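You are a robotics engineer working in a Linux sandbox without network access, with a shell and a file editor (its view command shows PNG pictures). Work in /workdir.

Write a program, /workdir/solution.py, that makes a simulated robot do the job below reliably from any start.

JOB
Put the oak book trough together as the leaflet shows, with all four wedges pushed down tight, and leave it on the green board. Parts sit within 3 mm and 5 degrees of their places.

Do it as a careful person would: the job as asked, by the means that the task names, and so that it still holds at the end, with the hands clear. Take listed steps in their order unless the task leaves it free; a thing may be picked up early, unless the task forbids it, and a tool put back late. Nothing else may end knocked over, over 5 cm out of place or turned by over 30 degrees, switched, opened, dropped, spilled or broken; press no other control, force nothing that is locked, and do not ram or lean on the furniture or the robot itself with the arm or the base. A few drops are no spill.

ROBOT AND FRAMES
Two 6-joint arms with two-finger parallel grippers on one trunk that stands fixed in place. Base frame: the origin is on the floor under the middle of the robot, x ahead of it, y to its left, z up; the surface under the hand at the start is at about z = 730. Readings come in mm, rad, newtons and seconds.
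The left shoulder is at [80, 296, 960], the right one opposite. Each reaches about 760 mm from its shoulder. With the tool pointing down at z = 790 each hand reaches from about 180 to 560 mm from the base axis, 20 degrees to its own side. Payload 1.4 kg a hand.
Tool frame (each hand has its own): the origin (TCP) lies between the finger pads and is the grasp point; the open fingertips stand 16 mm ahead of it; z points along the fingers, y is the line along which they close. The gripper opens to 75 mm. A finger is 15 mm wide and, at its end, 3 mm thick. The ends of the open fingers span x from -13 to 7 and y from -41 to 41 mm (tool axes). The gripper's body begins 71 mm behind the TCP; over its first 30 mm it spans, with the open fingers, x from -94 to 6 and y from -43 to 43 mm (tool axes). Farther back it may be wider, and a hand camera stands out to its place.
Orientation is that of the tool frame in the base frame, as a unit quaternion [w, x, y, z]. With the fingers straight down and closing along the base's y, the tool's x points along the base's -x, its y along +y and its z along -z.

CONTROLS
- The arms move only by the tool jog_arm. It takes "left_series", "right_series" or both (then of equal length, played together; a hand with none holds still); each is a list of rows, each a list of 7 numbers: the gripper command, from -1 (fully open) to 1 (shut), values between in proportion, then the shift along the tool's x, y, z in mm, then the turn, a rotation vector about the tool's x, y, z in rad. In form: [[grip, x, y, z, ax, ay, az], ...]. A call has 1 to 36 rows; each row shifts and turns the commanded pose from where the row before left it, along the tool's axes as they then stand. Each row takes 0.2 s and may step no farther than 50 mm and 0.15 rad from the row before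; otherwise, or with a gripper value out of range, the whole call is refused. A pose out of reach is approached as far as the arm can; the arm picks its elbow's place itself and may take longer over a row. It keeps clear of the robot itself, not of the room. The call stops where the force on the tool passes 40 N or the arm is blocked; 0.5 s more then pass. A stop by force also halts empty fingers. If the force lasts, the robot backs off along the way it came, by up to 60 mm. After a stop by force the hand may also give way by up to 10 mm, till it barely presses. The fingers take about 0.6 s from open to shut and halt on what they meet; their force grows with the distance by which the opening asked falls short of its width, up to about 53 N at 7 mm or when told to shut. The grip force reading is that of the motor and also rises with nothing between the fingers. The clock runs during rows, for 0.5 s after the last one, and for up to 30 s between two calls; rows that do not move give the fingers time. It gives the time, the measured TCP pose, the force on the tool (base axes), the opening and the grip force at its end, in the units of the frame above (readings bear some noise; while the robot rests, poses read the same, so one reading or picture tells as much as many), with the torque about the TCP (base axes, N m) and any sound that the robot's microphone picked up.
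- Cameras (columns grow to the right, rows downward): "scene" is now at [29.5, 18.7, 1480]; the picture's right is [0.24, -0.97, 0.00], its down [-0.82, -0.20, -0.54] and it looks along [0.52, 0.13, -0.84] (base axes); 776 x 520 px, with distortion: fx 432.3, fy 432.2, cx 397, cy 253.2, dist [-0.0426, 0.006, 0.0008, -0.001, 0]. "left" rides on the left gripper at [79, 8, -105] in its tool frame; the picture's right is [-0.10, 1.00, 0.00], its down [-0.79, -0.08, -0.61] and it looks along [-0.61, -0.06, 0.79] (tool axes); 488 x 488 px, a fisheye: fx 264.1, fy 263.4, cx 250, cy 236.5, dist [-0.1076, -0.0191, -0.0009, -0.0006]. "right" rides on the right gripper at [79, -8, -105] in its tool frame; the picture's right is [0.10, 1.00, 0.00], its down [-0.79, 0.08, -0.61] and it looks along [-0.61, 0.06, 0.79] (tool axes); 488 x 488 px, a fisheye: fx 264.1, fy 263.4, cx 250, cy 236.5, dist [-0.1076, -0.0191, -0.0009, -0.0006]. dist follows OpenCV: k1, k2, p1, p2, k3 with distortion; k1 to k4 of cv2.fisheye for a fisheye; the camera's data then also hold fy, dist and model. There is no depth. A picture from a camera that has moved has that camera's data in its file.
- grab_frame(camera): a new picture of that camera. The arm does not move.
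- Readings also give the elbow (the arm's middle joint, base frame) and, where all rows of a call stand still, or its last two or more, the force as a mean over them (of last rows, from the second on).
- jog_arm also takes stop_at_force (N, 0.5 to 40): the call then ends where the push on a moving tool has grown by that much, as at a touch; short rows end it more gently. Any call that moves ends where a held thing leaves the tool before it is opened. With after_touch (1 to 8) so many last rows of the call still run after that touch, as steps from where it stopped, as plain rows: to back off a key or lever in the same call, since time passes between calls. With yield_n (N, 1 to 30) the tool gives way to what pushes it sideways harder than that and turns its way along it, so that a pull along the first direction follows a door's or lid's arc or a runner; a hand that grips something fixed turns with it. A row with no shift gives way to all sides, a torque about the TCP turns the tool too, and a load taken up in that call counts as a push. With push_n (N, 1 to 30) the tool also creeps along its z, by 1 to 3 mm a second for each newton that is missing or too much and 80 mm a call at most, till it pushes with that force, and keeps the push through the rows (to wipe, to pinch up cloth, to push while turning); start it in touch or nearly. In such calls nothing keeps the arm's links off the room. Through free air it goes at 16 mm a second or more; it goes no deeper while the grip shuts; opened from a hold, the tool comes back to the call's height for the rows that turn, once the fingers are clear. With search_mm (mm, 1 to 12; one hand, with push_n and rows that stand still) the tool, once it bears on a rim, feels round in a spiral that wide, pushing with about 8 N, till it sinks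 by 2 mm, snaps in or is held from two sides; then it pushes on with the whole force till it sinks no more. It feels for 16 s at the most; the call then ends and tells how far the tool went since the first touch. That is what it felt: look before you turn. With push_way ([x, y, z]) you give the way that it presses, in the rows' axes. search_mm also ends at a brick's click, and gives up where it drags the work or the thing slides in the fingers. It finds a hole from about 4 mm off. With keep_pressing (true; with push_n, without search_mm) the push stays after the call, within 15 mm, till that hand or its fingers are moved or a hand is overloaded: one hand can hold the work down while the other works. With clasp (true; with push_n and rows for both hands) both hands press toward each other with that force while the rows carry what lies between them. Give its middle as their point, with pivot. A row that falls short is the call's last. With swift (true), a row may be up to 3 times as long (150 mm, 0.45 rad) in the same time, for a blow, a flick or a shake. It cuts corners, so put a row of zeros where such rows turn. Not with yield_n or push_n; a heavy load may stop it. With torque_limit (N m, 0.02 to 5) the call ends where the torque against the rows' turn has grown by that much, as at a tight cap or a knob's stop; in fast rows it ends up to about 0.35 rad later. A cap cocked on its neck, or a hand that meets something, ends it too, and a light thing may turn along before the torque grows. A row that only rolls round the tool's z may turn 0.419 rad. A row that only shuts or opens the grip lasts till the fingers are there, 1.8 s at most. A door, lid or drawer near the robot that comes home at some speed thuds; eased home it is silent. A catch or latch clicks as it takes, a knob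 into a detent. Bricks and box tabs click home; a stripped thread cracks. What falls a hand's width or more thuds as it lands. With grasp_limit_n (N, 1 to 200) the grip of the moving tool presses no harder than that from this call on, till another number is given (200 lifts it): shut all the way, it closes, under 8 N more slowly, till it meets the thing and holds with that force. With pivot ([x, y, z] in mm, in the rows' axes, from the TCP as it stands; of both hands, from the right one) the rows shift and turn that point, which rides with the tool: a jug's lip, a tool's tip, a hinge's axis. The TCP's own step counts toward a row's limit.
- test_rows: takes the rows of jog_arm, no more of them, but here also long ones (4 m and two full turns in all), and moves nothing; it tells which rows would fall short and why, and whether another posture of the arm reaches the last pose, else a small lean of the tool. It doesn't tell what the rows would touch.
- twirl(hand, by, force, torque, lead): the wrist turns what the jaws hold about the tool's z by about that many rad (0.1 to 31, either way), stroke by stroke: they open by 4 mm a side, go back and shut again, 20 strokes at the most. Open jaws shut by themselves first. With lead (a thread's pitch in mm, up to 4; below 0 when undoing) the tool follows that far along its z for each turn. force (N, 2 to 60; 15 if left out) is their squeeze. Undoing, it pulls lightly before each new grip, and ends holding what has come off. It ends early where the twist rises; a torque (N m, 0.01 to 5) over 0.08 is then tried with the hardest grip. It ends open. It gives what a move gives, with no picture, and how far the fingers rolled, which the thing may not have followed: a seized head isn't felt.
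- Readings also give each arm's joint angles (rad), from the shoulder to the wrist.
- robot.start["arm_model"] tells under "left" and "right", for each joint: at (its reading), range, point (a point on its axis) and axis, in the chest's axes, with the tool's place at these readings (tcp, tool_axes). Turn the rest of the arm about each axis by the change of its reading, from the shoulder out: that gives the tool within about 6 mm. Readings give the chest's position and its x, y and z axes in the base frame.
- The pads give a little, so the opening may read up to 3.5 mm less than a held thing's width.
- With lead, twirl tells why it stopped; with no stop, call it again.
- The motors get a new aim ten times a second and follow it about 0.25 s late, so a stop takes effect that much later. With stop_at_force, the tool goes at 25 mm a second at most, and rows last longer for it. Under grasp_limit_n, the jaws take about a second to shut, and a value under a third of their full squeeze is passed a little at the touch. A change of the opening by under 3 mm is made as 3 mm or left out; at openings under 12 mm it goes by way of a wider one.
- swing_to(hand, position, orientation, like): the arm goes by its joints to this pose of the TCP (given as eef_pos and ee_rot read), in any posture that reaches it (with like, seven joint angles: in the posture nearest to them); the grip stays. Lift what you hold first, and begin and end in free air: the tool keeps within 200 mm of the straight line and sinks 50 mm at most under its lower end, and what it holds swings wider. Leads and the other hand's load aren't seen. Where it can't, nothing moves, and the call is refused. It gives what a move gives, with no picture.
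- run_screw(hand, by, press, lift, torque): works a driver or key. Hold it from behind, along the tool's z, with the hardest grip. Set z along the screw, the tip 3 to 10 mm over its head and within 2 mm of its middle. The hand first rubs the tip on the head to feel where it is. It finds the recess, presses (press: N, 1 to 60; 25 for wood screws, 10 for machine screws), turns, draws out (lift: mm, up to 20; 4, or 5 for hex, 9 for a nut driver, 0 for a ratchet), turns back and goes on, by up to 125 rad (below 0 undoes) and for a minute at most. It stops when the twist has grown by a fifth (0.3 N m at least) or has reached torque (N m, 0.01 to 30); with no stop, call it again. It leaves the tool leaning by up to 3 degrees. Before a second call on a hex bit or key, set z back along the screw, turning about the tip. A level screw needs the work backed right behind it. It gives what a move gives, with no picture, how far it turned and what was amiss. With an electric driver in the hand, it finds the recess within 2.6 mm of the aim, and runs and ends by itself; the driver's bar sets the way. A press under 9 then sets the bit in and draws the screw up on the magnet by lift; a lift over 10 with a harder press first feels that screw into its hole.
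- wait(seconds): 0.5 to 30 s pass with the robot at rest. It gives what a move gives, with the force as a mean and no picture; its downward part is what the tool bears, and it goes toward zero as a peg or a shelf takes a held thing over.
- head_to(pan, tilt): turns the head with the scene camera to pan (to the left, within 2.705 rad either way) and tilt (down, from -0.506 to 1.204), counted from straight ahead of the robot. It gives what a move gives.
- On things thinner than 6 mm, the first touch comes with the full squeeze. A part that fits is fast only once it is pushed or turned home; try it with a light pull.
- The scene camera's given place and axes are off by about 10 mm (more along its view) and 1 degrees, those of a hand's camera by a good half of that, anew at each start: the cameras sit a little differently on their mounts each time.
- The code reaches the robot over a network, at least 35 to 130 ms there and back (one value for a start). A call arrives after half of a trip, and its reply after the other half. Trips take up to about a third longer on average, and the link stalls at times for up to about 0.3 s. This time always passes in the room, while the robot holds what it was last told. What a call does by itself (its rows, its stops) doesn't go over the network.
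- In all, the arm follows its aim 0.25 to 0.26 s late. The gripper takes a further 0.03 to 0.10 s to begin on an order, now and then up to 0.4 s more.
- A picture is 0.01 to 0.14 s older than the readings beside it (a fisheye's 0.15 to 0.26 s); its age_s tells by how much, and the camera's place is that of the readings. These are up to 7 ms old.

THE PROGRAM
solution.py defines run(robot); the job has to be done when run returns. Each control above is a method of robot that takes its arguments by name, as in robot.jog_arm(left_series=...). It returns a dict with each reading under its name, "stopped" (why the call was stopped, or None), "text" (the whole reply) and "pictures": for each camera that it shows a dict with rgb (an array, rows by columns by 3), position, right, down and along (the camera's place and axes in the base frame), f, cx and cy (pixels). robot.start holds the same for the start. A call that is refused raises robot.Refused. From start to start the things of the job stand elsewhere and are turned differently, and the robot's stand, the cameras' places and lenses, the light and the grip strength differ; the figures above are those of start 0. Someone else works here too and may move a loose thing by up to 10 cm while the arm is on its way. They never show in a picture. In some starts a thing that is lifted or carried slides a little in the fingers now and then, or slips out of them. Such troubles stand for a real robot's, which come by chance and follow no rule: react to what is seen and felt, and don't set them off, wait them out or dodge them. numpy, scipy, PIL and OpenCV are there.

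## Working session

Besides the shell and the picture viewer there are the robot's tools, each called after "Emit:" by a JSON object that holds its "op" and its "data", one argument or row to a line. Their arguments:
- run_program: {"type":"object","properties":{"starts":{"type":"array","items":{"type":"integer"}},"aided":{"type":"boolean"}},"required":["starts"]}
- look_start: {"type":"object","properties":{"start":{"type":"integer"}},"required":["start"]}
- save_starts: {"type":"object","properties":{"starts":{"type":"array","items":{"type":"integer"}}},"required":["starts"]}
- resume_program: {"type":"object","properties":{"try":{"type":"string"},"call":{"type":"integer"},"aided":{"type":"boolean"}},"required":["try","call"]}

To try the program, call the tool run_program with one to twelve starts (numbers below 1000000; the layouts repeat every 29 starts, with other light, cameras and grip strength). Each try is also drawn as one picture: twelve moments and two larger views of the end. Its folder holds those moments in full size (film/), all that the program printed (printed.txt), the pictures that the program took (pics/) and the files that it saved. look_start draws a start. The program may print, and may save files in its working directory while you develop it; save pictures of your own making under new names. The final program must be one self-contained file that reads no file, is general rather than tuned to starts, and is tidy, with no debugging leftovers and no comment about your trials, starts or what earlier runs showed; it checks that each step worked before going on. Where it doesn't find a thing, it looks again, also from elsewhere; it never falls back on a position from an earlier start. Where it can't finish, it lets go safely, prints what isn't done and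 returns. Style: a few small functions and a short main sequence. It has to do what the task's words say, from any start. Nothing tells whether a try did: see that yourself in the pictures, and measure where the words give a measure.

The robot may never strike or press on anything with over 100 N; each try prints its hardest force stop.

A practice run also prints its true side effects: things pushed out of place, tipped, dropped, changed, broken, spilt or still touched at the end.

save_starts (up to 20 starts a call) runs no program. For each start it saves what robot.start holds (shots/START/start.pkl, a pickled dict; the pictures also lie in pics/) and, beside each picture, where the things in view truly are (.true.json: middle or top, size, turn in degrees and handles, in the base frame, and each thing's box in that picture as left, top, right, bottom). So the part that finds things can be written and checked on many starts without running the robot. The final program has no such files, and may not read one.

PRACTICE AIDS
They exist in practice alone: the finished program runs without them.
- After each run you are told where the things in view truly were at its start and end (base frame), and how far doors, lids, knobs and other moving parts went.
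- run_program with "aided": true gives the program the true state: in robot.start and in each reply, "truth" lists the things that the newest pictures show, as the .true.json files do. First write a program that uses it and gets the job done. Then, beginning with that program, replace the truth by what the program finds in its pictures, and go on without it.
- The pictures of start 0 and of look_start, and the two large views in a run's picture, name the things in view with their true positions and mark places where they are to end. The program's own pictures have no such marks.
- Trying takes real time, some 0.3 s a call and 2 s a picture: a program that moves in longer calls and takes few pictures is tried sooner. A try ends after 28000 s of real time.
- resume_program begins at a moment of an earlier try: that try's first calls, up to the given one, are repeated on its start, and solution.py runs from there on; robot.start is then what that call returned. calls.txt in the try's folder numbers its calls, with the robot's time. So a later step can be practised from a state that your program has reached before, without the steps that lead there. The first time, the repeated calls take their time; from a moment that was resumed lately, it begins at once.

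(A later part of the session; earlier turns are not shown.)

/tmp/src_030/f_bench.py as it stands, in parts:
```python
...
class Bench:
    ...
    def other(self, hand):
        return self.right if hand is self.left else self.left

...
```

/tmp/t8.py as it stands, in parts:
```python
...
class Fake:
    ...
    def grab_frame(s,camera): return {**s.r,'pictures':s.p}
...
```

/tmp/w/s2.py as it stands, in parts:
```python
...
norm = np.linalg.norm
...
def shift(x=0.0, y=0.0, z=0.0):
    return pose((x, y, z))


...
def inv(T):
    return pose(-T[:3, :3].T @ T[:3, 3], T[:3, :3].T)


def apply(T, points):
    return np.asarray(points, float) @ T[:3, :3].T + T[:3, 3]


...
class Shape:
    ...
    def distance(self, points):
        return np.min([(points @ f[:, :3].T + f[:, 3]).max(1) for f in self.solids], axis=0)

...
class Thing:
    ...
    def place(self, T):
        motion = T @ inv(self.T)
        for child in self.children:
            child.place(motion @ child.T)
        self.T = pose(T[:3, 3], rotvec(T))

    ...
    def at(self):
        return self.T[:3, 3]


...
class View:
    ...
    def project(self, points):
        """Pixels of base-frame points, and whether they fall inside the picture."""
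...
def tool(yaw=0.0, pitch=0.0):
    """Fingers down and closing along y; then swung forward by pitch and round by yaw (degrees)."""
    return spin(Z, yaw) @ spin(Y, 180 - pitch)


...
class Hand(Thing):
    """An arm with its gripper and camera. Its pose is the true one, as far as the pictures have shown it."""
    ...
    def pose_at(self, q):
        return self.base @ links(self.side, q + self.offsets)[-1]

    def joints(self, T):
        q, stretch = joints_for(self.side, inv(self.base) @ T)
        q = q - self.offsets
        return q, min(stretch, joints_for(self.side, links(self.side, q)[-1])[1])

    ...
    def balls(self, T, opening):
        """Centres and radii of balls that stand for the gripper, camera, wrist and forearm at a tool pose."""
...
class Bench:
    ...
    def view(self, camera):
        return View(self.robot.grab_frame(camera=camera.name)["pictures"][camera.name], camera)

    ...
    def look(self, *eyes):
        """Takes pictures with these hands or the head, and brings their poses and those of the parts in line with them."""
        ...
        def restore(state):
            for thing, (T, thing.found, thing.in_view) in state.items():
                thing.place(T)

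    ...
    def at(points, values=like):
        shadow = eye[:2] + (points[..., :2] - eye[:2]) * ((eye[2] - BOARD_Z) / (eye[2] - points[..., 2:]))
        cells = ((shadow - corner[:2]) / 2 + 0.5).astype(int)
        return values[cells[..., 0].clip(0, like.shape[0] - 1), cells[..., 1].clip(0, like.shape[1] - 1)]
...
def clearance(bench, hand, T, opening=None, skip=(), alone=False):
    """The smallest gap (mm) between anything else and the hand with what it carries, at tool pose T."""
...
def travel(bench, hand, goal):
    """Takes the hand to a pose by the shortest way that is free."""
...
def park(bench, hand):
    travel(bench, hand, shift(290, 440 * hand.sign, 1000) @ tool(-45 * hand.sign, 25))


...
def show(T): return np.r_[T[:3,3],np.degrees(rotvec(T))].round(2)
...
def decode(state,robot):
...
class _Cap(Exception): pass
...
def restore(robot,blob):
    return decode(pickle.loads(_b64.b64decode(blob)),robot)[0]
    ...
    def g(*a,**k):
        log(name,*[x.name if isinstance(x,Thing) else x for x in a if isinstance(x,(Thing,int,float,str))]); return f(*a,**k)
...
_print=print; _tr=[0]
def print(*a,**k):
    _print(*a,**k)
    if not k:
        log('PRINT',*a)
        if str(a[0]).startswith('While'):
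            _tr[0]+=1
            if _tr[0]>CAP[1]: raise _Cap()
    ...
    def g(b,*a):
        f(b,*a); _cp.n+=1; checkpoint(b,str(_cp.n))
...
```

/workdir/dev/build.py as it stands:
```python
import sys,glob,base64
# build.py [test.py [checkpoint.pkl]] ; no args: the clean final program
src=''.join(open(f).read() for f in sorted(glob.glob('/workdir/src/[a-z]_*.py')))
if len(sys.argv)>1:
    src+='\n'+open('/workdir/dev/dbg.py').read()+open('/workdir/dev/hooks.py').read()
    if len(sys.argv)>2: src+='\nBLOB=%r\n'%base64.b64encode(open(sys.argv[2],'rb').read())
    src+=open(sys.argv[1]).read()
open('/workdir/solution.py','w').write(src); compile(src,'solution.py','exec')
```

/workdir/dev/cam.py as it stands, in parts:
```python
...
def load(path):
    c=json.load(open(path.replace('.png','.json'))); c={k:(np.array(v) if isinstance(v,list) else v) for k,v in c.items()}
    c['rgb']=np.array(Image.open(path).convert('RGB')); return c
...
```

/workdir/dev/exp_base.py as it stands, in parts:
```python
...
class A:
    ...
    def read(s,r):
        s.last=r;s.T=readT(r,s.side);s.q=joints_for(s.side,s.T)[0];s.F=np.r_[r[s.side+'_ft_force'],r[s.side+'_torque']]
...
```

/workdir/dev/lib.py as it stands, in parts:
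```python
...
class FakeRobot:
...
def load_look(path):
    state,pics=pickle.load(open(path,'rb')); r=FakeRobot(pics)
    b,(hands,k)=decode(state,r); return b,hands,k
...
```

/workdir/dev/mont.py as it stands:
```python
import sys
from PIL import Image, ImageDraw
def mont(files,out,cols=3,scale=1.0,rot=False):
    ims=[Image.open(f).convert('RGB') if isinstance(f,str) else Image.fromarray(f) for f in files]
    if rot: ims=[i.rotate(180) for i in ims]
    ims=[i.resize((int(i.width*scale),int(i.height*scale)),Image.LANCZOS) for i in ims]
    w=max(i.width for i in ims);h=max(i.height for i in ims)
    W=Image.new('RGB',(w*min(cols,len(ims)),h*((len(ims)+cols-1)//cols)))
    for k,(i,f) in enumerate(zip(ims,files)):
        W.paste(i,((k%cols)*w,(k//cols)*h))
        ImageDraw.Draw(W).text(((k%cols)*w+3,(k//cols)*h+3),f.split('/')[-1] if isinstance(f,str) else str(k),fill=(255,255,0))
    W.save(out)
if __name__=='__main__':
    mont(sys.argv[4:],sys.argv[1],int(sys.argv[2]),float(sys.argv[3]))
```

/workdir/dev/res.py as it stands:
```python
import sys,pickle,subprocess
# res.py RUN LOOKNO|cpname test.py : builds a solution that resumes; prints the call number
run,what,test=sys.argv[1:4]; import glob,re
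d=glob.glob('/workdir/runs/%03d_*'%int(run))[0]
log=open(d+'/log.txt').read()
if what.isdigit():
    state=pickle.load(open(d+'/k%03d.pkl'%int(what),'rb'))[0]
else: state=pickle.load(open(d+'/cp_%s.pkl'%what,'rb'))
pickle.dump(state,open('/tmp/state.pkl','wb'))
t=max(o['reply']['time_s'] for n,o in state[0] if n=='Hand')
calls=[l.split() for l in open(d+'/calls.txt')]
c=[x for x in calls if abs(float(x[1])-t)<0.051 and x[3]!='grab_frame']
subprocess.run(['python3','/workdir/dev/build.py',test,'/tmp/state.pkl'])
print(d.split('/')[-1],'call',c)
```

View /workdir/runs/034_start87/film.png

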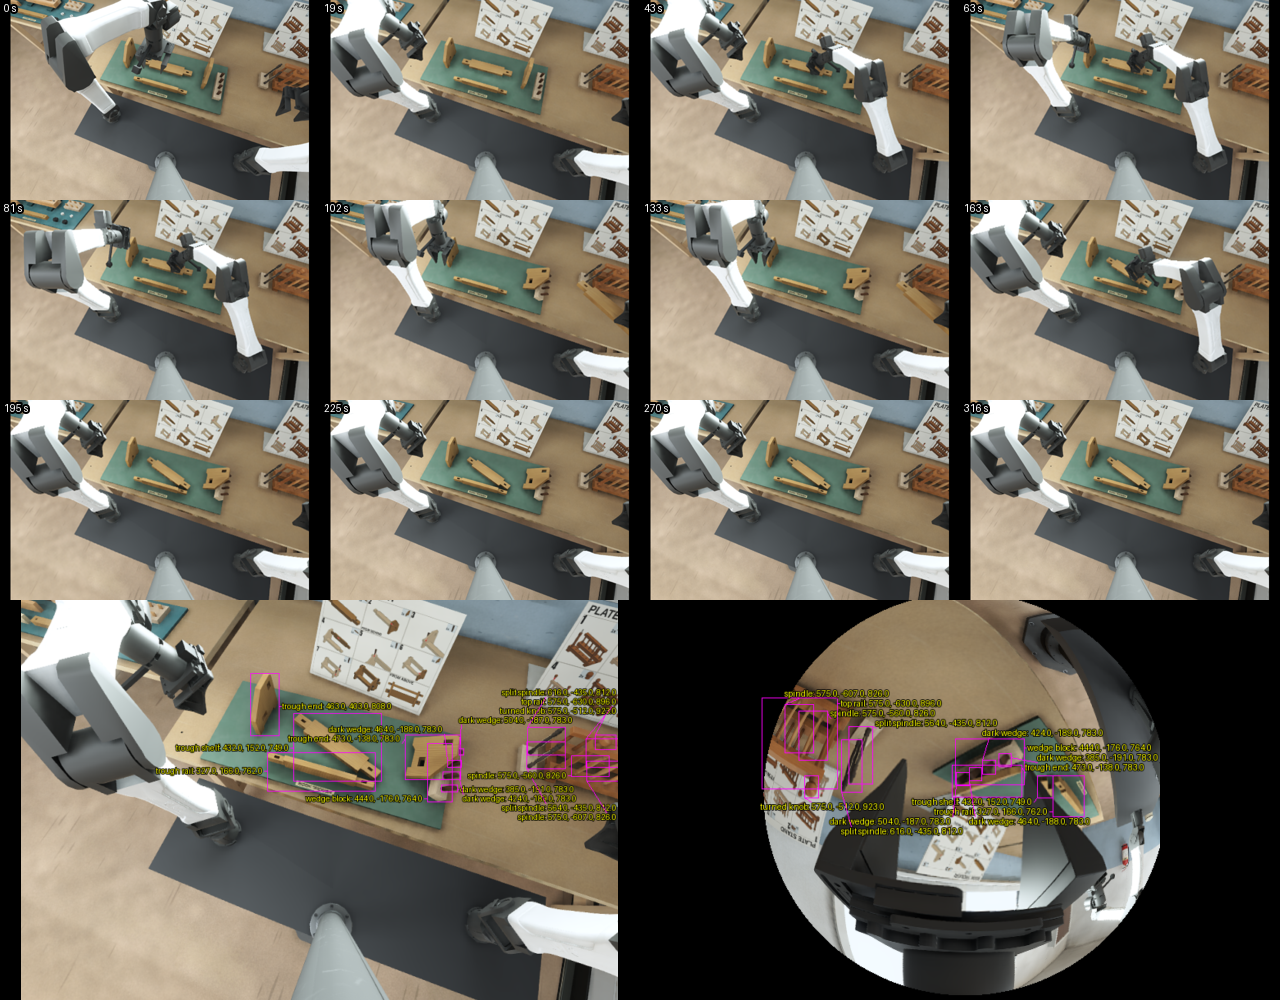

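```bash
cd /workdir; cat > /tmp/e3.py <<'E'
exec(open('/workdir/dev/lib.py').read())
np.set_printoptions(precision=1,suppress=True,linewidth=200)
b,hands,kw=load_look('runs/034_start87/k013.pkl'); b.look(*hands)
def follow(h,path):
    for q in path:
        P=h.pose_at(q); s=''
        if h.load: s=apply(P@inv(h.T)@h.load.T,[(0,-164,0),(0,164,0)]).ravel()
        print(h.side,show(P)[:3],'%.1f'%clearance(b,h,P),s)
    h.q=path[-1]; h.place(h.pose_at(h.q))
Hand.follow=follow
park(b,b.left); park(b,b.right); print(show(b.ends[1].T))
E
python3 /tmp/e3.py | grep -v ^left; grep -a "trough" runs/034_start87/truth.txt | head -30; awk '$1=="right" && $2>80 && $2<100' runs/034_start87/joints.txt
```

```text
right [479.8 121.2 795.6] 44.2 [486.6   5.8 787.6 466.7 333.2 786.1]
right [482.1 117.2 818.3] 40.2 [488.9   1.8 810.6 469.  329.2 808.4]
right [483.4 112.4 841.2] 35.4 [490.1  -3.  833.7 470.3 324.4 830.8]
right [483.5 106.8 864.1] 29.8 [490.3  -8.6 856.8 470.5 318.7 853.3]
right [482.6 100.3 886.9] 27.1 [489.3 -15.1 879.9 469.5 312.3 875.8]
right [480.5  93.1 909.7] 34.4 [487.2 -22.3 902.8 467.4 305.1 898.2]
right [477.3  85.2 932.2] 38.4 [484.  -30.2 925.5 464.1 297.1 920.4]
right [472.9  76.6 954.5] 60.7 [479.5 -38.9 948.  459.7 288.5 942.3]
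right [487.8  45.  960.8] 67.9 [489.7 -70.8 955.9 483.6 257.  945.8]
right [500.   12.7 966.9] 73.3 [ 497.2 -103.   963.6  504.6  224.5  948.9]
right [509.4 -19.9 972.6] 72.8 [ 501.9 -135.5  970.9  522.7  191.3  951.8]
right [516.1 -52.7 978. ] 66.7 [ 503.9 -167.9  977.8  538.   157.5  954.3]
right [520.  -85.3 983. ] 59.7 [ 503.2 -199.9  984.4  550.3  123.5  956.6]
right [ 521.2 -117.5  987.7] 53.4 [ 499.9 -231.3  990.6  559.9   89.5  958.4]
right [ 519.9 -149.2  991.9] 48.5 [ 494.1 -262.   996.3  566.6   55.8  959.9]
right [ 516.  -180.   995.8] 46.4 [ 485.9 -291.7 1001.7  570.7   22.5  961. ]
right [ 509.8 -209.8  999.2] 46.8 [ 475.3 -320.2 1006.5  572.2  -10.   961.8]
right [ 501.2 -238.4 1002.1] 47.9 [ 462.6 -347.3 1010.9  571.2  -41.6  962.1]
right [ 490.7 -265.6 1004.6] 49.6 [ 448.  -372.8 1014.8  567.9  -72.1  962.1]
right [ 478.1 -291.2 1006.7] 49.9 [ 431.5 -396.6 1018.2  562.5 -101.3  961.7]
right [ 463.9 -315.1 1008.2] 52.6 [ 413.3 -418.6 1021.1  555.  -129.   960.8]
right [ 448.  -337.2 1009.3] 51.9 [ 393.8 -438.6 1023.5  545.8 -155.1  959.6]
right [ 430.8 -357.4 1009.9] 53.2 [ 373.  -456.5 1025.3  534.9 -179.4  957.9]
right [ 412.5 -375.5 1010. ] 54.6 [ 351.2 -472.4 1026.6  522.6 -201.9  955.8]
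right [ 393.2 -391.6 1009.6] 54.9 [ 328.5 -486.  1027.4  509.2 -222.5  953.4]
right [ 373.2 -405.5 1008.7] 65.3 [ 305.3 -497.4 1027.6  494.7 -241.   950.5]
right [ 352.6 -417.3 1007.3] 66.1 [ 281.6 -506.6 1027.2  479.5 -257.6  947.2]
right [ 331.8 -427.  1005.4] 81.4 [ 257.8 -513.6 1026.3  463.8 -272.1  943.5]
right [ 310.8 -434.5 1002.9] 88.4 [ 234.1 -518.5 1024.8  447.7 -284.7  939.4]
right [ 290. -440. 1000.] 72.8 [ 210.5 -521.1 1022.7  431.5 -295.2  935. ]
[482.1 -69.3 740.    0.    0.    2.7]
0 11.0 trough shelf [467. 171. 749.] [328.0, 58.0, 18.0] -88.0
0 11.0 trough rail [327. 166. 762.] [328.0, 18.0, 44.0] -88.0
0 11.0 trough end [453. 416. 808.] [18.0, 140.0, 135.0] -88.0
0 11.0 trough end [470. -74. 808.] [18.0, 140.0, 135.0] -88.0
0 27.6 book trough parts board [432. 170. 735.] [760.0, 330.0, 10.0] -88.0
0 27.6 book trough leaflet [770. 123. 863.] [420.0, 193.0, 265.0] -97.0
1 33.6 trough end [ 473. -138.  783.] [18.0, 140.0, 135.0] -88.0
4 47.5 trough shelf [466. 170. 763.] [328.0, 58.0, 18.0] -88.0
8 61.6 trough shelf [466. 170. 764.] [328.0, 58.0, 18.0] -88.0
9 66.5 trough end [454. 416. 813.] [18.0, 140.0, 135.0] -88.0
10 68.8 trough end [448. 396. 809.] [18.0, 140.0, 135.0] -89.0
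11 71.5 trough end [464. 402. 808.] [18.0, 140.0, 135.0] -89.0
12 76.4 trough end [463. 402. 808.] [18.0, 140.0, 135.0] -90.0
13 80.9 trough end [463. 403. 808.] [18.0, 140.0, 135.0] -90.0
14 94.1 trough shelf [ 308. -408.  977.] [328.0, 58.0, 18.0] -136.0
16 125.5 trough shelf [ 307. -408.  975.] [328.0, 58.0, 18.0] -135.0
16 132.8 trough shelf [ 307. -408.  976.] [328.0, 58.0, 18.0] -135.0
17 144.9 trough shelf [ 308. -408.  976.] [328.0, 58.0, 18.0] -135.0
18 163.4 trough shelf [435. 153. 760.] [328.0, 58.0, 18.0] -108.0
19 168.3 trough shelf [433. 152. 751.] [328.0, 58.0, 18.0] -111.0
20 173.2 trough shelf [432. 152. 749.] [328.0, 58.0, 18.0] -111.0
right 80.9 0.70669 1.09912 0.97265 0.49928 1.00472 -0.71962 0.70649 1.12644 0.98454 0.51185 1.02422 -0.72187 2.6 2.2 -3.5 -0.09 -0.03 0.02 57.6 53.0
right 84.8 0.70669 1.09912 0.97265 0.49928 1.00472 -0.71962 0.70672 1.12452 0.98755 0.51064 1.02433 -0.72165 3.3 3.6 -3.0 -0.09 -0.05 0.06 57.6 53.2
right 94.1 -0.70933 -0.08996 1.81158 1.34068 1.12328 -1.43629 -0.70855 -0.08911 1.82204 1.34378 1.13441 -1.43233 -2.1 1.7 -3.2 -0.03 -0.01 0.02 57.6 52.6
```

```bash
cd /workdir; cat > /tmp/e3.py <<'E'
exec(open('/workdir/dev/lib.py').read())
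np.set_printoptions(precision=1,suppress=True,linewidth=200)
def gaps(b,h,P):
    c,r=h.balls(P,h.opening); e=b.ends[1]; d=e.shape.distance(apply(inv(e.T),c))-r; i=d.argmin(); return 'end gap %.1f ball %d/%d r=%d at'%(d[i],i,len(c),r[i]),c[i]
def follow(h,path):
    for q in path:
        P=h.pose_at(q); print(h.side,show(P)[:3],'%.1f'%clearance(b,h,P),*gaps(b,h,P))
    h.q=path[-1]; h.place(h.pose_at(h.q))
Hand.follow=follow
b,hands,kw=load_look('runs/034_start87/k000.pkl'); h=b.right; T=h.T; print(show(T),h.opening,*gaps(b,h,T)); print(h.offsets*1000,show(h.base))
h.q=h.joints(shift(290,-440,1000)@tool(45,25))[0]; h.place(h.pose_at(h.q)); travel(b,h,T)
b,hands,kw=load_look('runs/034_start87/k000.pkl'); b.look(*hands); h=b.right; print('after look',show(h.T),*gaps(b,h,h.T)); print(h.offsets*1000,show(h.base))
b1,_,_=load_look('runs/034_start87/k001.pkl'); travel(b,h,b1.right.T)
E
python3 /tmp/e3.py | grep -v ^left; awk '$1=="right" && $2>10 && $2<35' runs/034_start87/joints.txt; head -30 runs/034_start87/calls.txt
```

```text
[ 379.4  106.3  877.7 -107.9  101.7   38.9] 75.0 end gap 66.2 ball 188/202 r=19 at [394.6 -10.6 912.7]
[ 23.   13.1 -11.1   0.8  -4.9  -8.5] [-3.8  0.5  3.3  0.1  0.4  0.7]
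right [ 308.7 -431.8  996.7] 79.9 end gap 271.4 ball 48/202 r=0 at [ 326.2 -357.4 1085.4]
right [ 327.2 -421.7  993.2] 97.7 end gap 261.5 ball 48/202 r=0 at [ 341.5 -346.8 1082.1]
right [ 345.4 -409.7  989.5] 109.2 end gap 249.9 ball 48/202 r=0 at [ 356.3 -334.4 1078.6]
right [ 362.9 -395.7  985.6] 119.6 end gap 236.6 ball 48/202 r=0 at [ 370.5 -320.4 1074.9]
right [ 379.8 -379.8  981.5] 109.5 end gap 221.5 ball 48/202 r=0 at [ 384.  -304.6 1071.2]
right [ 395.7 -362.   977.1] 99.6 end gap 206.0 ball 48/202 r=0 at [ 396.5 -287.2 1067.2]
right [ 410.4 -342.5  972.6] 90.2 end gap 194.6 ball 48/202 r=0 at [ 408.  -268.2 1063.1]
right [ 423.9 -321.2  967.9] 78.7 end gap 182.3 ball 37/202 r=0 at [ 390.4 -265.1 1027.1]
right [ 435.9 -298.3  963. ] 66.1 end gap 169.4 ball 37/202 r=0 at [ 400.  -243.9 1022.4]
right [ 446.3 -273.9  958. ] 61.6 end gap 147.6 ball 27/202 r=0 at [ 410.6 -229.4 1000.5]
right [ 454.9 -248.1  952.7] 59.3 end gap 129.6 ball 26/202 r=0 at [ 428.4 -209.9  995.9]
right [ 461.5 -221.   947.3] 57.6 end gap 108.0 ball 11/202 r=0 at [ 427.5 -189.   962.3]
right [ 466.1 -192.8  941.7] 78.6 end gap 85.3 ball 4/202 r=0 at [ 435.5 -165.9  943.1]
right [ 468.5 -163.8  936. ] 69.3 end gap 69.3 ball 3/202 r=0 at [ 431.  -150.1  917.3]
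right [ 468.6 -134.   930. ] 52.0 end gap 52.0 ball 68/202 r=0 at [ 508.8 -129.1  921.7]
right [ 466.3 -103.6  924. ] 33.0 end gap 33.0 ball 70/202 r=0 at [ 504.1 -108.6  908. ]
right [461.5 -72.9 917.8] 26.7 end gap 26.7 ball 70/202 r=0 at [499.5 -76.2 901.7]
right [454.2 -42.1 911.4] 20.3 end gap 20.3 ball 70/202 r=0 at [492.3 -43.7 895.3]
right [444.4 -11.3 904.9] 36.0 end gap 36.0 ball 85/202 r=0 at [485.8 -24.  905.8]
right [432.   19.1 898.3] 50.1 end gap 50.1 ball 114/202 r=0 at [467.3 -11.4 925.1]
right [417.   49.  891.6] 62.0 end gap 62.0 ball 188/202 r=19 at [422.3 -67.7 930.2]
right [399.5  78.2 884.7] 63.3 end gap 63.3 ball 188/202 r=19 at [409.7 -38.8 921.5]
right [379.4 106.3 877.7] 66.2 end gap 66.2 ball 188/202 r=19 at [394.6 -10.6 912.7]
after look [ 396.4   93.6  872.6 -109.1  102.6   36.1] end gap 55.2 ball 188/202 r=19 at [410.5 -22.1 912. ]
[  5.   17.5  -5.2  23.4   1.4 -41.7] [21.8 -5.8 -0.7 -0.4 -0.5  0.2]
right [379.9  94.6 872.9] 66.7 end gap 66.7 ball 188/202 r=19 at [394.  -21.1 912.4]
right [363.2  94.6 872.9] 71.4 end gap 78.1 ball 188/202 r=19 at [377.3 -21.1 912.4]
right [346.4  93.6 872.6] 71.1 end gap 89.2 ball 188/202 r=19 at [360.5 -22.1 912. ]
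right [369.7  96.4 864.7] 63.3 end gap 67.2 ball 188/202 r=19 at [383.6 -19.5 903.4]
right [393.   97.4 855.6] 44.4 end gap 44.4 ball 188/202 r=19 at [406.6 -18.8 893.7]
right [416.   96.6 845.5] 23.7 end gap 23.7 ball 188/202 r=19 at [429.3 -20.  882.7]
right [438.6  93.9 834.5] 19.7 end gap 19.7 ball 188/202 r=19 at [451.6 -23.  870.7]
right [460.7  89.3 822.5] 13.7 end gap 13.7 ball 188/202 r=19 at [473.2 -27.9 857.7]
right [481.9  83.  809.7] 6.0 end gap 6.0 ball 188/202 r=19 at [494.  -34.6 843.8]
right 11.0 -0.65904 -0.04584 1.77956 1.34917 1.13818 -1.43154 -0.65919 -0.04674 1.78125 1.35219 1.14721 -1.42359 -0.7 0.8 -0.6 0.0 0.04 -0.06 75.0 0.1
right 26.4 0.77671 0.65552 1.43554 0.52219 1.09702 -0.67413 0.78072 0.65199 1.43729 0.53532 1.09908 -0.68117 -0.3 0.2 0.3 -0.12 -0.01 -0.01 75.0 0.0
right 27.6 0.77671 0.65552 1.43554 0.52219 1.09702 -0.67413 0.78026 0.65232 1.43672 0.53576 1.09885 -0.68162 0.2 1.1 0.8 -0.05 -0.01 0.0 75.0 0.0
right 32.5 0.64251 0.97558 1.13321 0.55505 1.00024 -0.79587 0.63842 0.96847 1.13982 0.54602 1.00935 -0.78624 -1.8 -1.4 0.6 -0.1 -0.09 -0.06 75.0 0.1
right 33.6 0.64251 0.97558 1.13321 0.55505 1.00024 -0.79587 0.6387 0.96833 1.14009 0.54572 1.00947 -0.78595 -2.7 -2.1 -1.0 -0.04 -0.03 -0.1 75.0 0.1
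1 1.2 s jog_arm
2 6.1 s jog_arm
3 7.6 s jog_arm
4 11.0 s jog_arm
5 11.0 s grab_frame
6 18.8 s grab_frame
7 19.8 s grab_frame
8 26.4 s jog_arm
9 27.6 s jog_arm
10 27.6 s grab_frame
11 32.5 s jog_arm
12 33.6 s jog_arm
13 33.7 s grab_frame
14 35.7 s jog_arm
15 36.7 s jog_arm
16 37.7 s jog_arm
17 38.7 s jog_arm
18 38.7 s grab_frame
19 40.3 s jog_arm
20 41.2 s jog_arm
21 42.2 s jog_arm
22 43.2 s jog_arm
23 44.1 s jog_arm
24 44.2 s grab_frame
25 45.8 s jog_arm
26 47.5 s jog_arm
27 47.6 s grab_frame
28 51.3 s jog_arm
29 52.7 s jog_arm
30 52.7 s grab_frame
```

```bash
cd /workdir; ls runs/034_start87/film runs/034_start87/pics | head -40; python3 dev/mont.py /tmp/a.png 2 0.8 runs/034_start87/v000_right.jpg runs/034_start87/v001_right.jpg
```

```text
runs/034_start87/film:
00_0s.png
01_19s.png
02_43s.png
03_63s.png
04_81s.png
05_102s.png
06_133s.png
07_163s.png
08_195s.png
09_225s.png
10_270s.png
11_316s.png

runs/034_start87/pics:
000_left.json
000_left.png
000_right.json
000_right.png
000_scene.json
000_scene.png
006_scene.json
006_scene.png
007_left.json
007_left.png
009_right.json
009_right.png
013_right.json
013_right.png
017_right.json
017_right.png
023_right.json
023_right.png
030_right.json
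030_right.png
033_right.json
033_right.png
037_left.json
037_left.png
040_left.json
```

View /tmp/a.png

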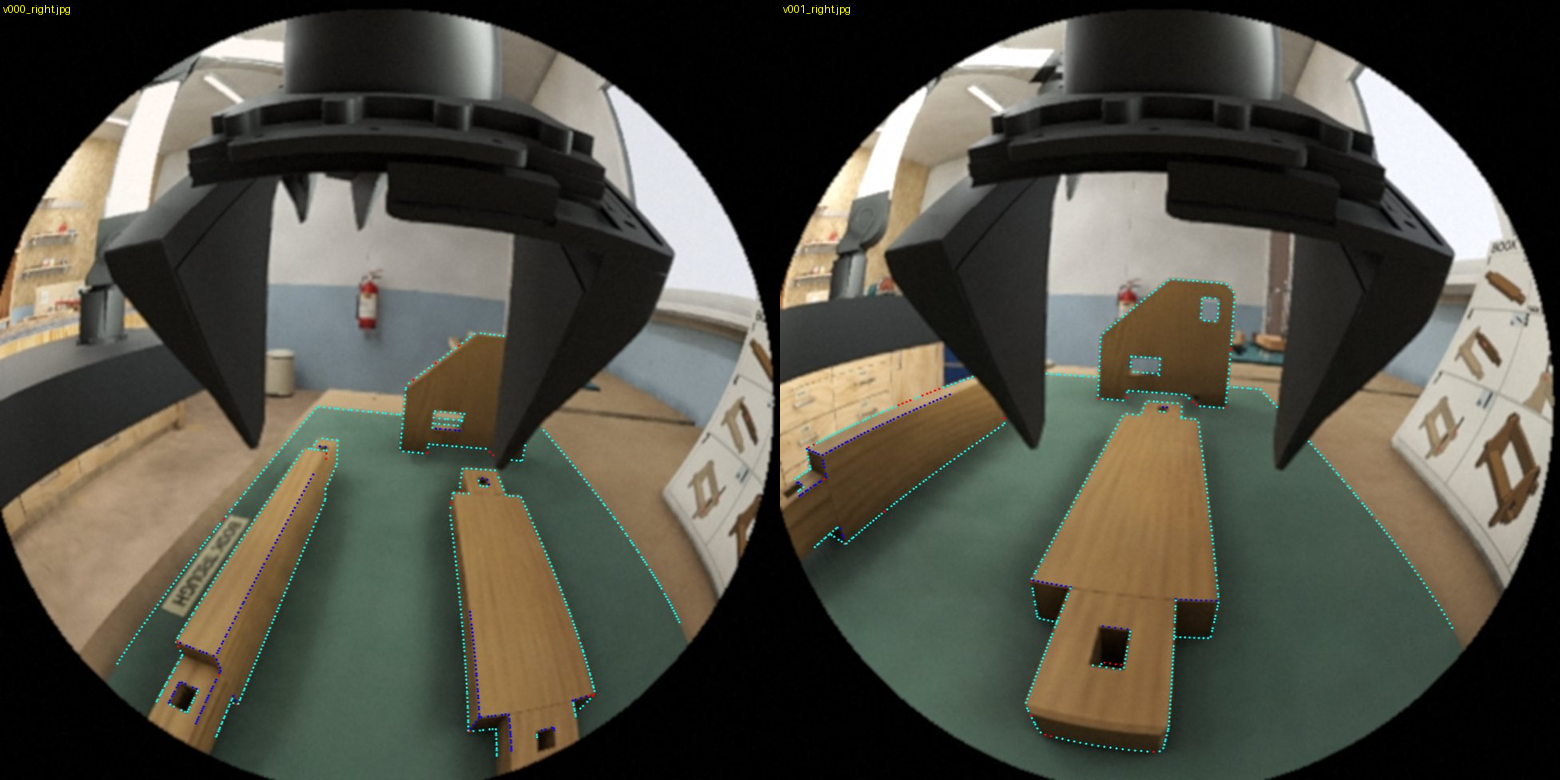

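```bash
cd /workdir; sed -i "s#d=glob.glob('/workdir/runs/%03d_\*'%int(run))\[0\]#d=glob.glob('/workdir/runs/'+(run if '_' in run else '%03d_*'%int(run)))[0]#" dev/res.py; cat > /tmp/t35.py <<'E'
def run(robot):
    b=restore(robot,BLOB); h=b.right
    def tr():
        t=robot.grab_frame(camera='scene')['truth']; t=t['things'] if isinstance(t,dict) else t
        c,r=h.balls(h.T,h.opening); e=b.ends[1]; d=e.shape.distance(apply(inv(e.T),c))-r
        _print(show(h.T)[:3],'gap %.1f'%d.min(),d.argmin(),[x['centre'] for x in t if x['name']=='trough end'])
    tr(); b.look(h); g=shift(0,-50,9)@tool(90,28)
    goal=b.shelf.T@g@shift(z=-65)
    def follow(path):
        _fo(h,path[:-3]); tr()
        for q in path[-3:]: _fo(h,[q]); tr()
    _fo=Hand.follow; h.follow=follow
    travel(b,h,goal); b.look(h); tr()
    for k in range(5): _fo(h,[h.joints(shift(y=-3)@h.T)[0]]); tr()
E
python3 dev/res.py 034_start87 0 /tmp/t35.py
```

```text
034_start87 call [['9', '27.6', 's', 'jog_arm']]
```

Emit:
{"op": "resume_program", "data": {
  "try": "034_start87",
  "call": 9,
  "aided": true
}}

```text
start 87: the program crashed; ended at 35 s after 11 calls; force stops 0; side effects: none; picture: runs/035_start87/film.png
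truly, at the start (base frame, mm): green board top [432.0, 170.0, 740.0], turned -88.0 degrees; trough shelf middle [467.0, 171.0, 749.0], turned -88.0 degrees; trough rail middle [327.0, 166.0, 762.0], turned -88.0 degrees; trough end middle [453.0, 416.0, 808.0], turned -88.0 degrees; dark wedge middle [384.0, -167.0, 777.0], turned -88.0 degrees; dark wedge middle [424.0, -166.0, 777.0], turned -88.0 degrees; trough end middle [470.0, -74.0, 808.0], turned -88.0 degrees; dark wedge middle [464.0, -164.0, 777.0], turned -88.0 degrees; dark wedge middle [504.0, -163.0, 777.0], turned -88.0 degrees; turned knob middle [575.0, -512.0, 923.0], turned -90.0 degrees; book trough parts board middle [432.0, 170.0, 735.0], turned -88.0 degrees; split spindle middle [564.0, -435.0, 812.0], turned -90.0 degrees; spindle middle [575.0, -560.0, 826.0], turned -90.0 degrees; wedge block middle [444.0, -165.0, 755.0], turned -88.0 degrees; split spindle middle [616.0, -435.0, 812.0], turned 10.0 degrees; top rail middle [575.0, -630.0, 896.0], turned -90.0 degrees
truly, at the end (base frame, mm): green board top [432.0, 170.0, 740.0], turned -88.0 degrees; trough shelf middle [467.0, 171.0, 749.0], turned -88.0 degrees; trough rail middle [327.0, 166.0, 762.0], turned -88.0 degrees; trough end middle [453.0, 416.0, 808.0], turned -88.0 degrees; dark wedge middle [384.0, -167.0, 777.0], turned -88.0 degrees; dark wedge middle [424.0, -166.0, 777.0], turned -88.0 degrees; trough end middle [470.0, -74.0, 808.0], turned -88.0 degrees; dark wedge middle [464.0, -164.0, 777.0], turned -88.0 degrees; dark wedge middle [504.0, -163.0, 777.0], turned -88.0 degrees; book trough parts board middle [432.0, 170.0, 735.0], turned -88.0 degrees; wedge block middle [444.0, -165.0, 755.0], turned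 -88.0 degrees; book trough leaflet middle [770.0, 123.0, 863.0], turned -97.0 degrees
[379.45 106.35 877.74] gap 66.2 188 [[453.0, 416.0, 808.0], [470.0, -74.0, 808.0]]
[454.36 103.79 845.19] gap 34.1 188 [[453.0, 416.0, 808.0], [470.0, -74.0, 808.0]]
[462.94 102.18 835.77] gap 33.1 188 [[453.0, 416.0, 808.0], [470.0, -74.0, 808.0]]
[471.43 100.79 826.94] gap 32.3 188 [[453.0, 416.0, 808.0], [470.0, -74.0, 808.0]]
[480.24  99.53 825.97] gap 31.5 188 [[453.0, 416.0, 808.0], [470.0, -74.0, 808.0]]
Traceback (most recent call last):
  File "solution.py", line 1931, in run
    travel(b,h,goal); b.look(h); tr()
                      ~~~~~~^^^
  File "solution.py", line 1882, in _l2
    s=_l0(self,*e)
  File "solution.py", line 1830, in _l
    pickle.dump((state,[(v.camera.name,{**v.lens,'rgb':cv2.imencode('.png',v.lens['rgb'])[1]}) for v in _views]),open('k%03d.pkl'%_count[0],'wb'))
    ~~~~~~~~~~~^^^^^^^^^^^^^^^^^^^^^^^^^^^^^^^^^^^^^^^^^^^^^^^^^^^^^^^^^^^^^^^^^^^^^^^^^^^^^^^^^^^^^^^^^^^^^^^^^^^^^^^^^^^^^^^^^^^^^^^^^^^^^^^^^^^
AttributeError: Can't get local object 'run.<locals>.follow'
```

```bash
cd /workdir; cat > /tmp/t35.py <<'E'
def run(robot):
    b=restore(robot,BLOB); h=b.right
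    def tr():
        t=robot.grab_frame(camera='scene')['truth']; t=t['things'] if isinstance(t,dict) else t
        c,r=h.balls(h.T,h.opening); e=b.ends[1]; d=e.shape.distance(apply(inv(e.T),c))-r
        _print(show(h.T)[:3],'gap %.1f'%d.min(),d.argmin(),[x['centre'] for x in t if x['name']=='trough end'][1:])
    b.look(h); g=shift(0,-50,9)@tool(90,40)
    goal=b.shelf.T@g@shift(z=-65)
    _fo=Hand.follow
    def follow(h,path):
        _fo(h,path[:-4]); tr()
        for q in path[-4:]: _fo(h,[q]); tr()
    Hand.follow=follow
    travel(b,h,goal); _views.clear(); b.look(h); tr()
    for k in range(4): _fo(h,[h.joints(shift(y=-3)@h.T)[0]]); tr()
E
python3 dev/res.py 034_start87 0 /tmp/t35.py
```

```text
034_start87 call [['9', '27.6', 's', 'jog_arm']]
```

Emit:
{"op": "resume_program", "data": {
  "try": "034_start87",
  "call": 9,
  "aided": true
}}

```text
start 87: the program ran to its end; ended at 41 s after 21 calls; force stops 0; side effects: none; picture: runs/036_start87/film.png
truly, at the start (base frame, mm): green board top [432.0, 170.0, 740.0], turned -88.0 degrees; trough shelf middle [467.0, 171.0, 749.0], turned -88.0 degrees; trough rail middle [327.0, 166.0, 762.0], turned -88.0 degrees; trough end middle [453.0, 416.0, 808.0], turned -88.0 degrees; dark wedge middle [384.0, -167.0, 777.0], turned -88.0 degrees; dark wedge middle [424.0, -166.0, 777.0], turned -88.0 degrees; trough end middle [470.0, -74.0, 808.0], turned -88.0 degrees; dark wedge middle [464.0, -164.0, 777.0], turned -88.0 degrees; dark wedge middle [504.0, -163.0, 777.0], turned -88.0 degrees; turned knob middle [575.0, -512.0, 923.0], turned -90.0 degrees; book trough parts board middle [432.0, 170.0, 735.0], turned -88.0 degrees; split spindle middle [564.0, -435.0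, 812.0], turned -90.0 degrees; spindle middle [575.0, -560.0, 826.0], turned -90.0 degrees; wedge block middle [444.0, -165.0, 755.0], turned -88.0 degrees; split spindle middle [616.0, -435.0, 812.0], turned 10.0 degrees; top rail middle [575.0, -630.0, 896.0], turned -90.0 degrees
truly, at the end (base frame, mm): green board top [432.0, 170.0, 740.0], turned -88.0 degrees; trough shelf middle [467.0, 171.0, 749.0], turned -88.0 degrees; trough rail middle [327.0, 166.0, 762.0], turned -88.0 degrees; trough end middle [453.0, 416.0, 808.0], turned -88.0 degrees; dark wedge middle [384.0, -171.0, 778.0], turned -91.0 degrees; dark wedge middle [424.0, -168.0, 778.0], turned -96.0 degrees; trough end middle [471.0, -90.0, 766.0], turned -83.0 degrees; dark wedge middle [464.0, -169.0, 777.0], turned -91.0 degrees; dark wedge middle [504.0, -169.0, 778.0], turned -91.0 degrees; book trough parts board middle [432.0, 170.0, 735.0], turned -88.0 degrees; wedge block middle [445.0, -170.0, 755.0], turned -91.0 degrees; book trough leaflet middle [770.0, 123.0, 863.0], turned -97.0 degrees
[394.78  95.73 854.65] gap 43.8 188 [[470.0, -74.0, 808.0]]
[418.3   97.43 847.35] gap 24.4 188 [[470.0, -74.0, 808.0]]
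[438.92  93.27 834.12] gap 19.3 188 [[470.0, -74.0, 808.0]]
[462.53  90.73 823.92] gap 15.2 188 [[471.0, -77.0, 808.0]]
[481.56  83.51 810.14] gap 6.8 188 [[472.0, -115.0, 800.0]]
[484.96  83.58 809.83] gap 6.6 188 [[473.0, -127.0, 780.0]]
[483.88  80.35 806.91] gap 3.6 188 [[471.0, -90.0, 766.0]]
[479.61  74.24 798.49] gap -1.9 188 [[471.0, -90.0, 766.0]]
[475.62  68.63 790.86] gap -6.9 188 [[471.0, -90.0, 766.0]]
[472.04  63.75 784.5 ] gap -11.3 188 [[471.0, -90.0, 766.0]]
```

```bash
cd /workdir; cat > /tmp/e4.py <<'E'
exec(open('/workdir/dev/lib.py').read())
# find looks in which one hand's camera sees the other hand's camera from the side, near
import os
res=[]
for f in sorted(glob.glob('runs/033_start[678]*/k*.pkl'))[::3]:
    state,pics=pickle.load(open(f,'rb')); b,(hands,k)=decode(state,FakeRobot([]))
    for h in hands:
        if h in b.hands:
            o=h.other; v=o.camera.at-h.camera.at; d=norm(v); a=np.degrees(np.arccos(v@h.camera.T[:3,2]/d)); side=np.degrees(np.arccos(abs(v@o.camera.T[:3,2])/d))
            if a<50 and side>45 and d<450: res.append((d,a,side,f,h.side))
for r in sorted(res)[:15]: print(r)
E
python3 /tmp/e4.py; ls runs/036_start87/pics
```

```text
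(np.float64(182.89048687872895), np.float64(37.63029970904069), np.float64(53.06733141310169), 'runs/033_start64/k078.pkl', 'left')
(np.float64(187.40223262856543), np.float64(32.28122793143449), np.float64(56.609414205398), 'runs/033_start78/k079.pkl', 'left')
(np.float64(187.81077191506054), np.float64(39.84072617813505), np.float64(49.806348212986094), 'runs/033_start81/k059.pkl', 'left')
(np.float64(189.84703973449922), np.float64(35.40128553165209), np.float64(55.44620307926084), 'runs/033_start75/k053.pkl', 'left')
(np.float64(195.0265688249517), np.float64(32.47471152760407), np.float64(58.361333595551145), 'runs/033_start81/k101.pkl', 'left')
(np.float64(195.48003217946734), np.float64(36.430034731196706), np.float64(53.821225590383925), 'runs/033_start84/k101.pkl', 'left')
(np.float64(195.4876765396329), np.float64(33.10209052467753), np.float64(56.950428848747045), 'runs/033_start81/k056.pkl', 'left')
(np.float64(195.80191195979205), np.float64(33.05029086266722), np.float64(57.071376069164906), 'runs/033_start80/k039.pkl', 'left')
(np.float64(196.33169143782487), np.float64(32.689999794932255), np.float64(56.720191600492605), 'runs/033_start80/k090.pkl', 'left')
(np.float64(196.83125453283395), np.float64(26.083085313376785), np.float64(63.255549925779796), 'runs/033_start78/k037.pkl', 'left')
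(np.float64(197.01660253702502), np.float64(36.702160609781686), np.float64(53.07407396664013), 'runs/033_start76/k088.pkl', 'left')
(np.float64(197.0278096856438), np.float64(36.259142805410804), np.float64(54.35729562559817), 'runs/033_start76/k043.pkl', 'left')
(np.float64(202.62494248535188), np.float64(33.09585385419222), np.float64(55.15191781522667), 'runs/033_start73/k085.pkl', 'left')
(np.float64(202.66283376222998), np.float64(28.31340412477517), np.float64(62.048383189715786), 'runs/033_start75/k095.pkl', 'left')
(np.float64(210.11231046956647), np.float64(27.24329227698459), np.float64(61.460763268454194), 'runs/033_start73/k040.pkl', 'left')
015_right.json
015_right.png
017_scene.json
017_scene.png
019_scene.json
019_scene.png
021_scene.json
021_scene.png
023_scene.json
023_scene.png
025_scene.json
025_scene.png
026_right.json
026_right.png
027_scene.json
027_scene.png
029_scene.json
029_scene.png
031_scene.json
031_scene.png
033_scene.json
033_scene.png
035_scene.json
035_scene.png
```

```bash
cd /workdir; cat > /tmp/e5.py <<'E'
exec(open('/workdir/dev/lib.py').read())
def ball_im(b,eye,other,crop,scale,only=None):
    v=b.view(eye.camera); im=cv2.resize(v.lens['rgb'],None,fx=scale,fy=scale,interpolation=cv2.INTER_CUBIC)
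    im=(255*(im/255.)**0.6).astype(np.uint8)
    c,r=other.balls(other.T,other.opening)
    for p,rr in zip(c,r):
        if rr==0 or rr==13: continue
        d=p-v.camera.at; u=np.cross(d,Z); u/=norm(u); w=np.cross(d,u); w/=norm(w)
        pts=np.array([p+rr*(np.cos(a)*u+np.sin(a)*w) for a in np.linspace(0,6.283,40)])
        px=(v.project(pts)[0]+.5)*scale-.5
        cv2.polylines(im,[px.round().astype(np.int32)],True,(255,255,0),1)
    px=v.project(other.camera.at[None])[0][0]; x,y=(px*scale).astype(int)
    cv2.circle(im,(x,y),3,(255,0,0),-1)
    im=cv2.copyMakeBorder(im,crop,crop,crop,crop,0)[y:y+2*crop,x:x+2*crop]
    return np.ascontiguousarray(im[::-1,::-1] if v.fisheye else im)
ims=[]
for f in ('runs/033_start78/k037.pkl','runs/033_start64/k078.pkl'):
    b,hands,k=load_look(f); b.look(*hands); ims.append(ball_im(b,b.left,b.right,380,4))
for f in ('runs/033_start73/k118.pkl','runs/033_start78/k012.pkl'):
    b,hands,k=load_look(f); b.look(*hands)
    if b.head in hands: ims.append(ball_im(b,b.head,b.right,380,7))
mont(ims,'/tmp/a.png',2)
E
python3 /tmp/e5.py
```

```text
(no output)
```

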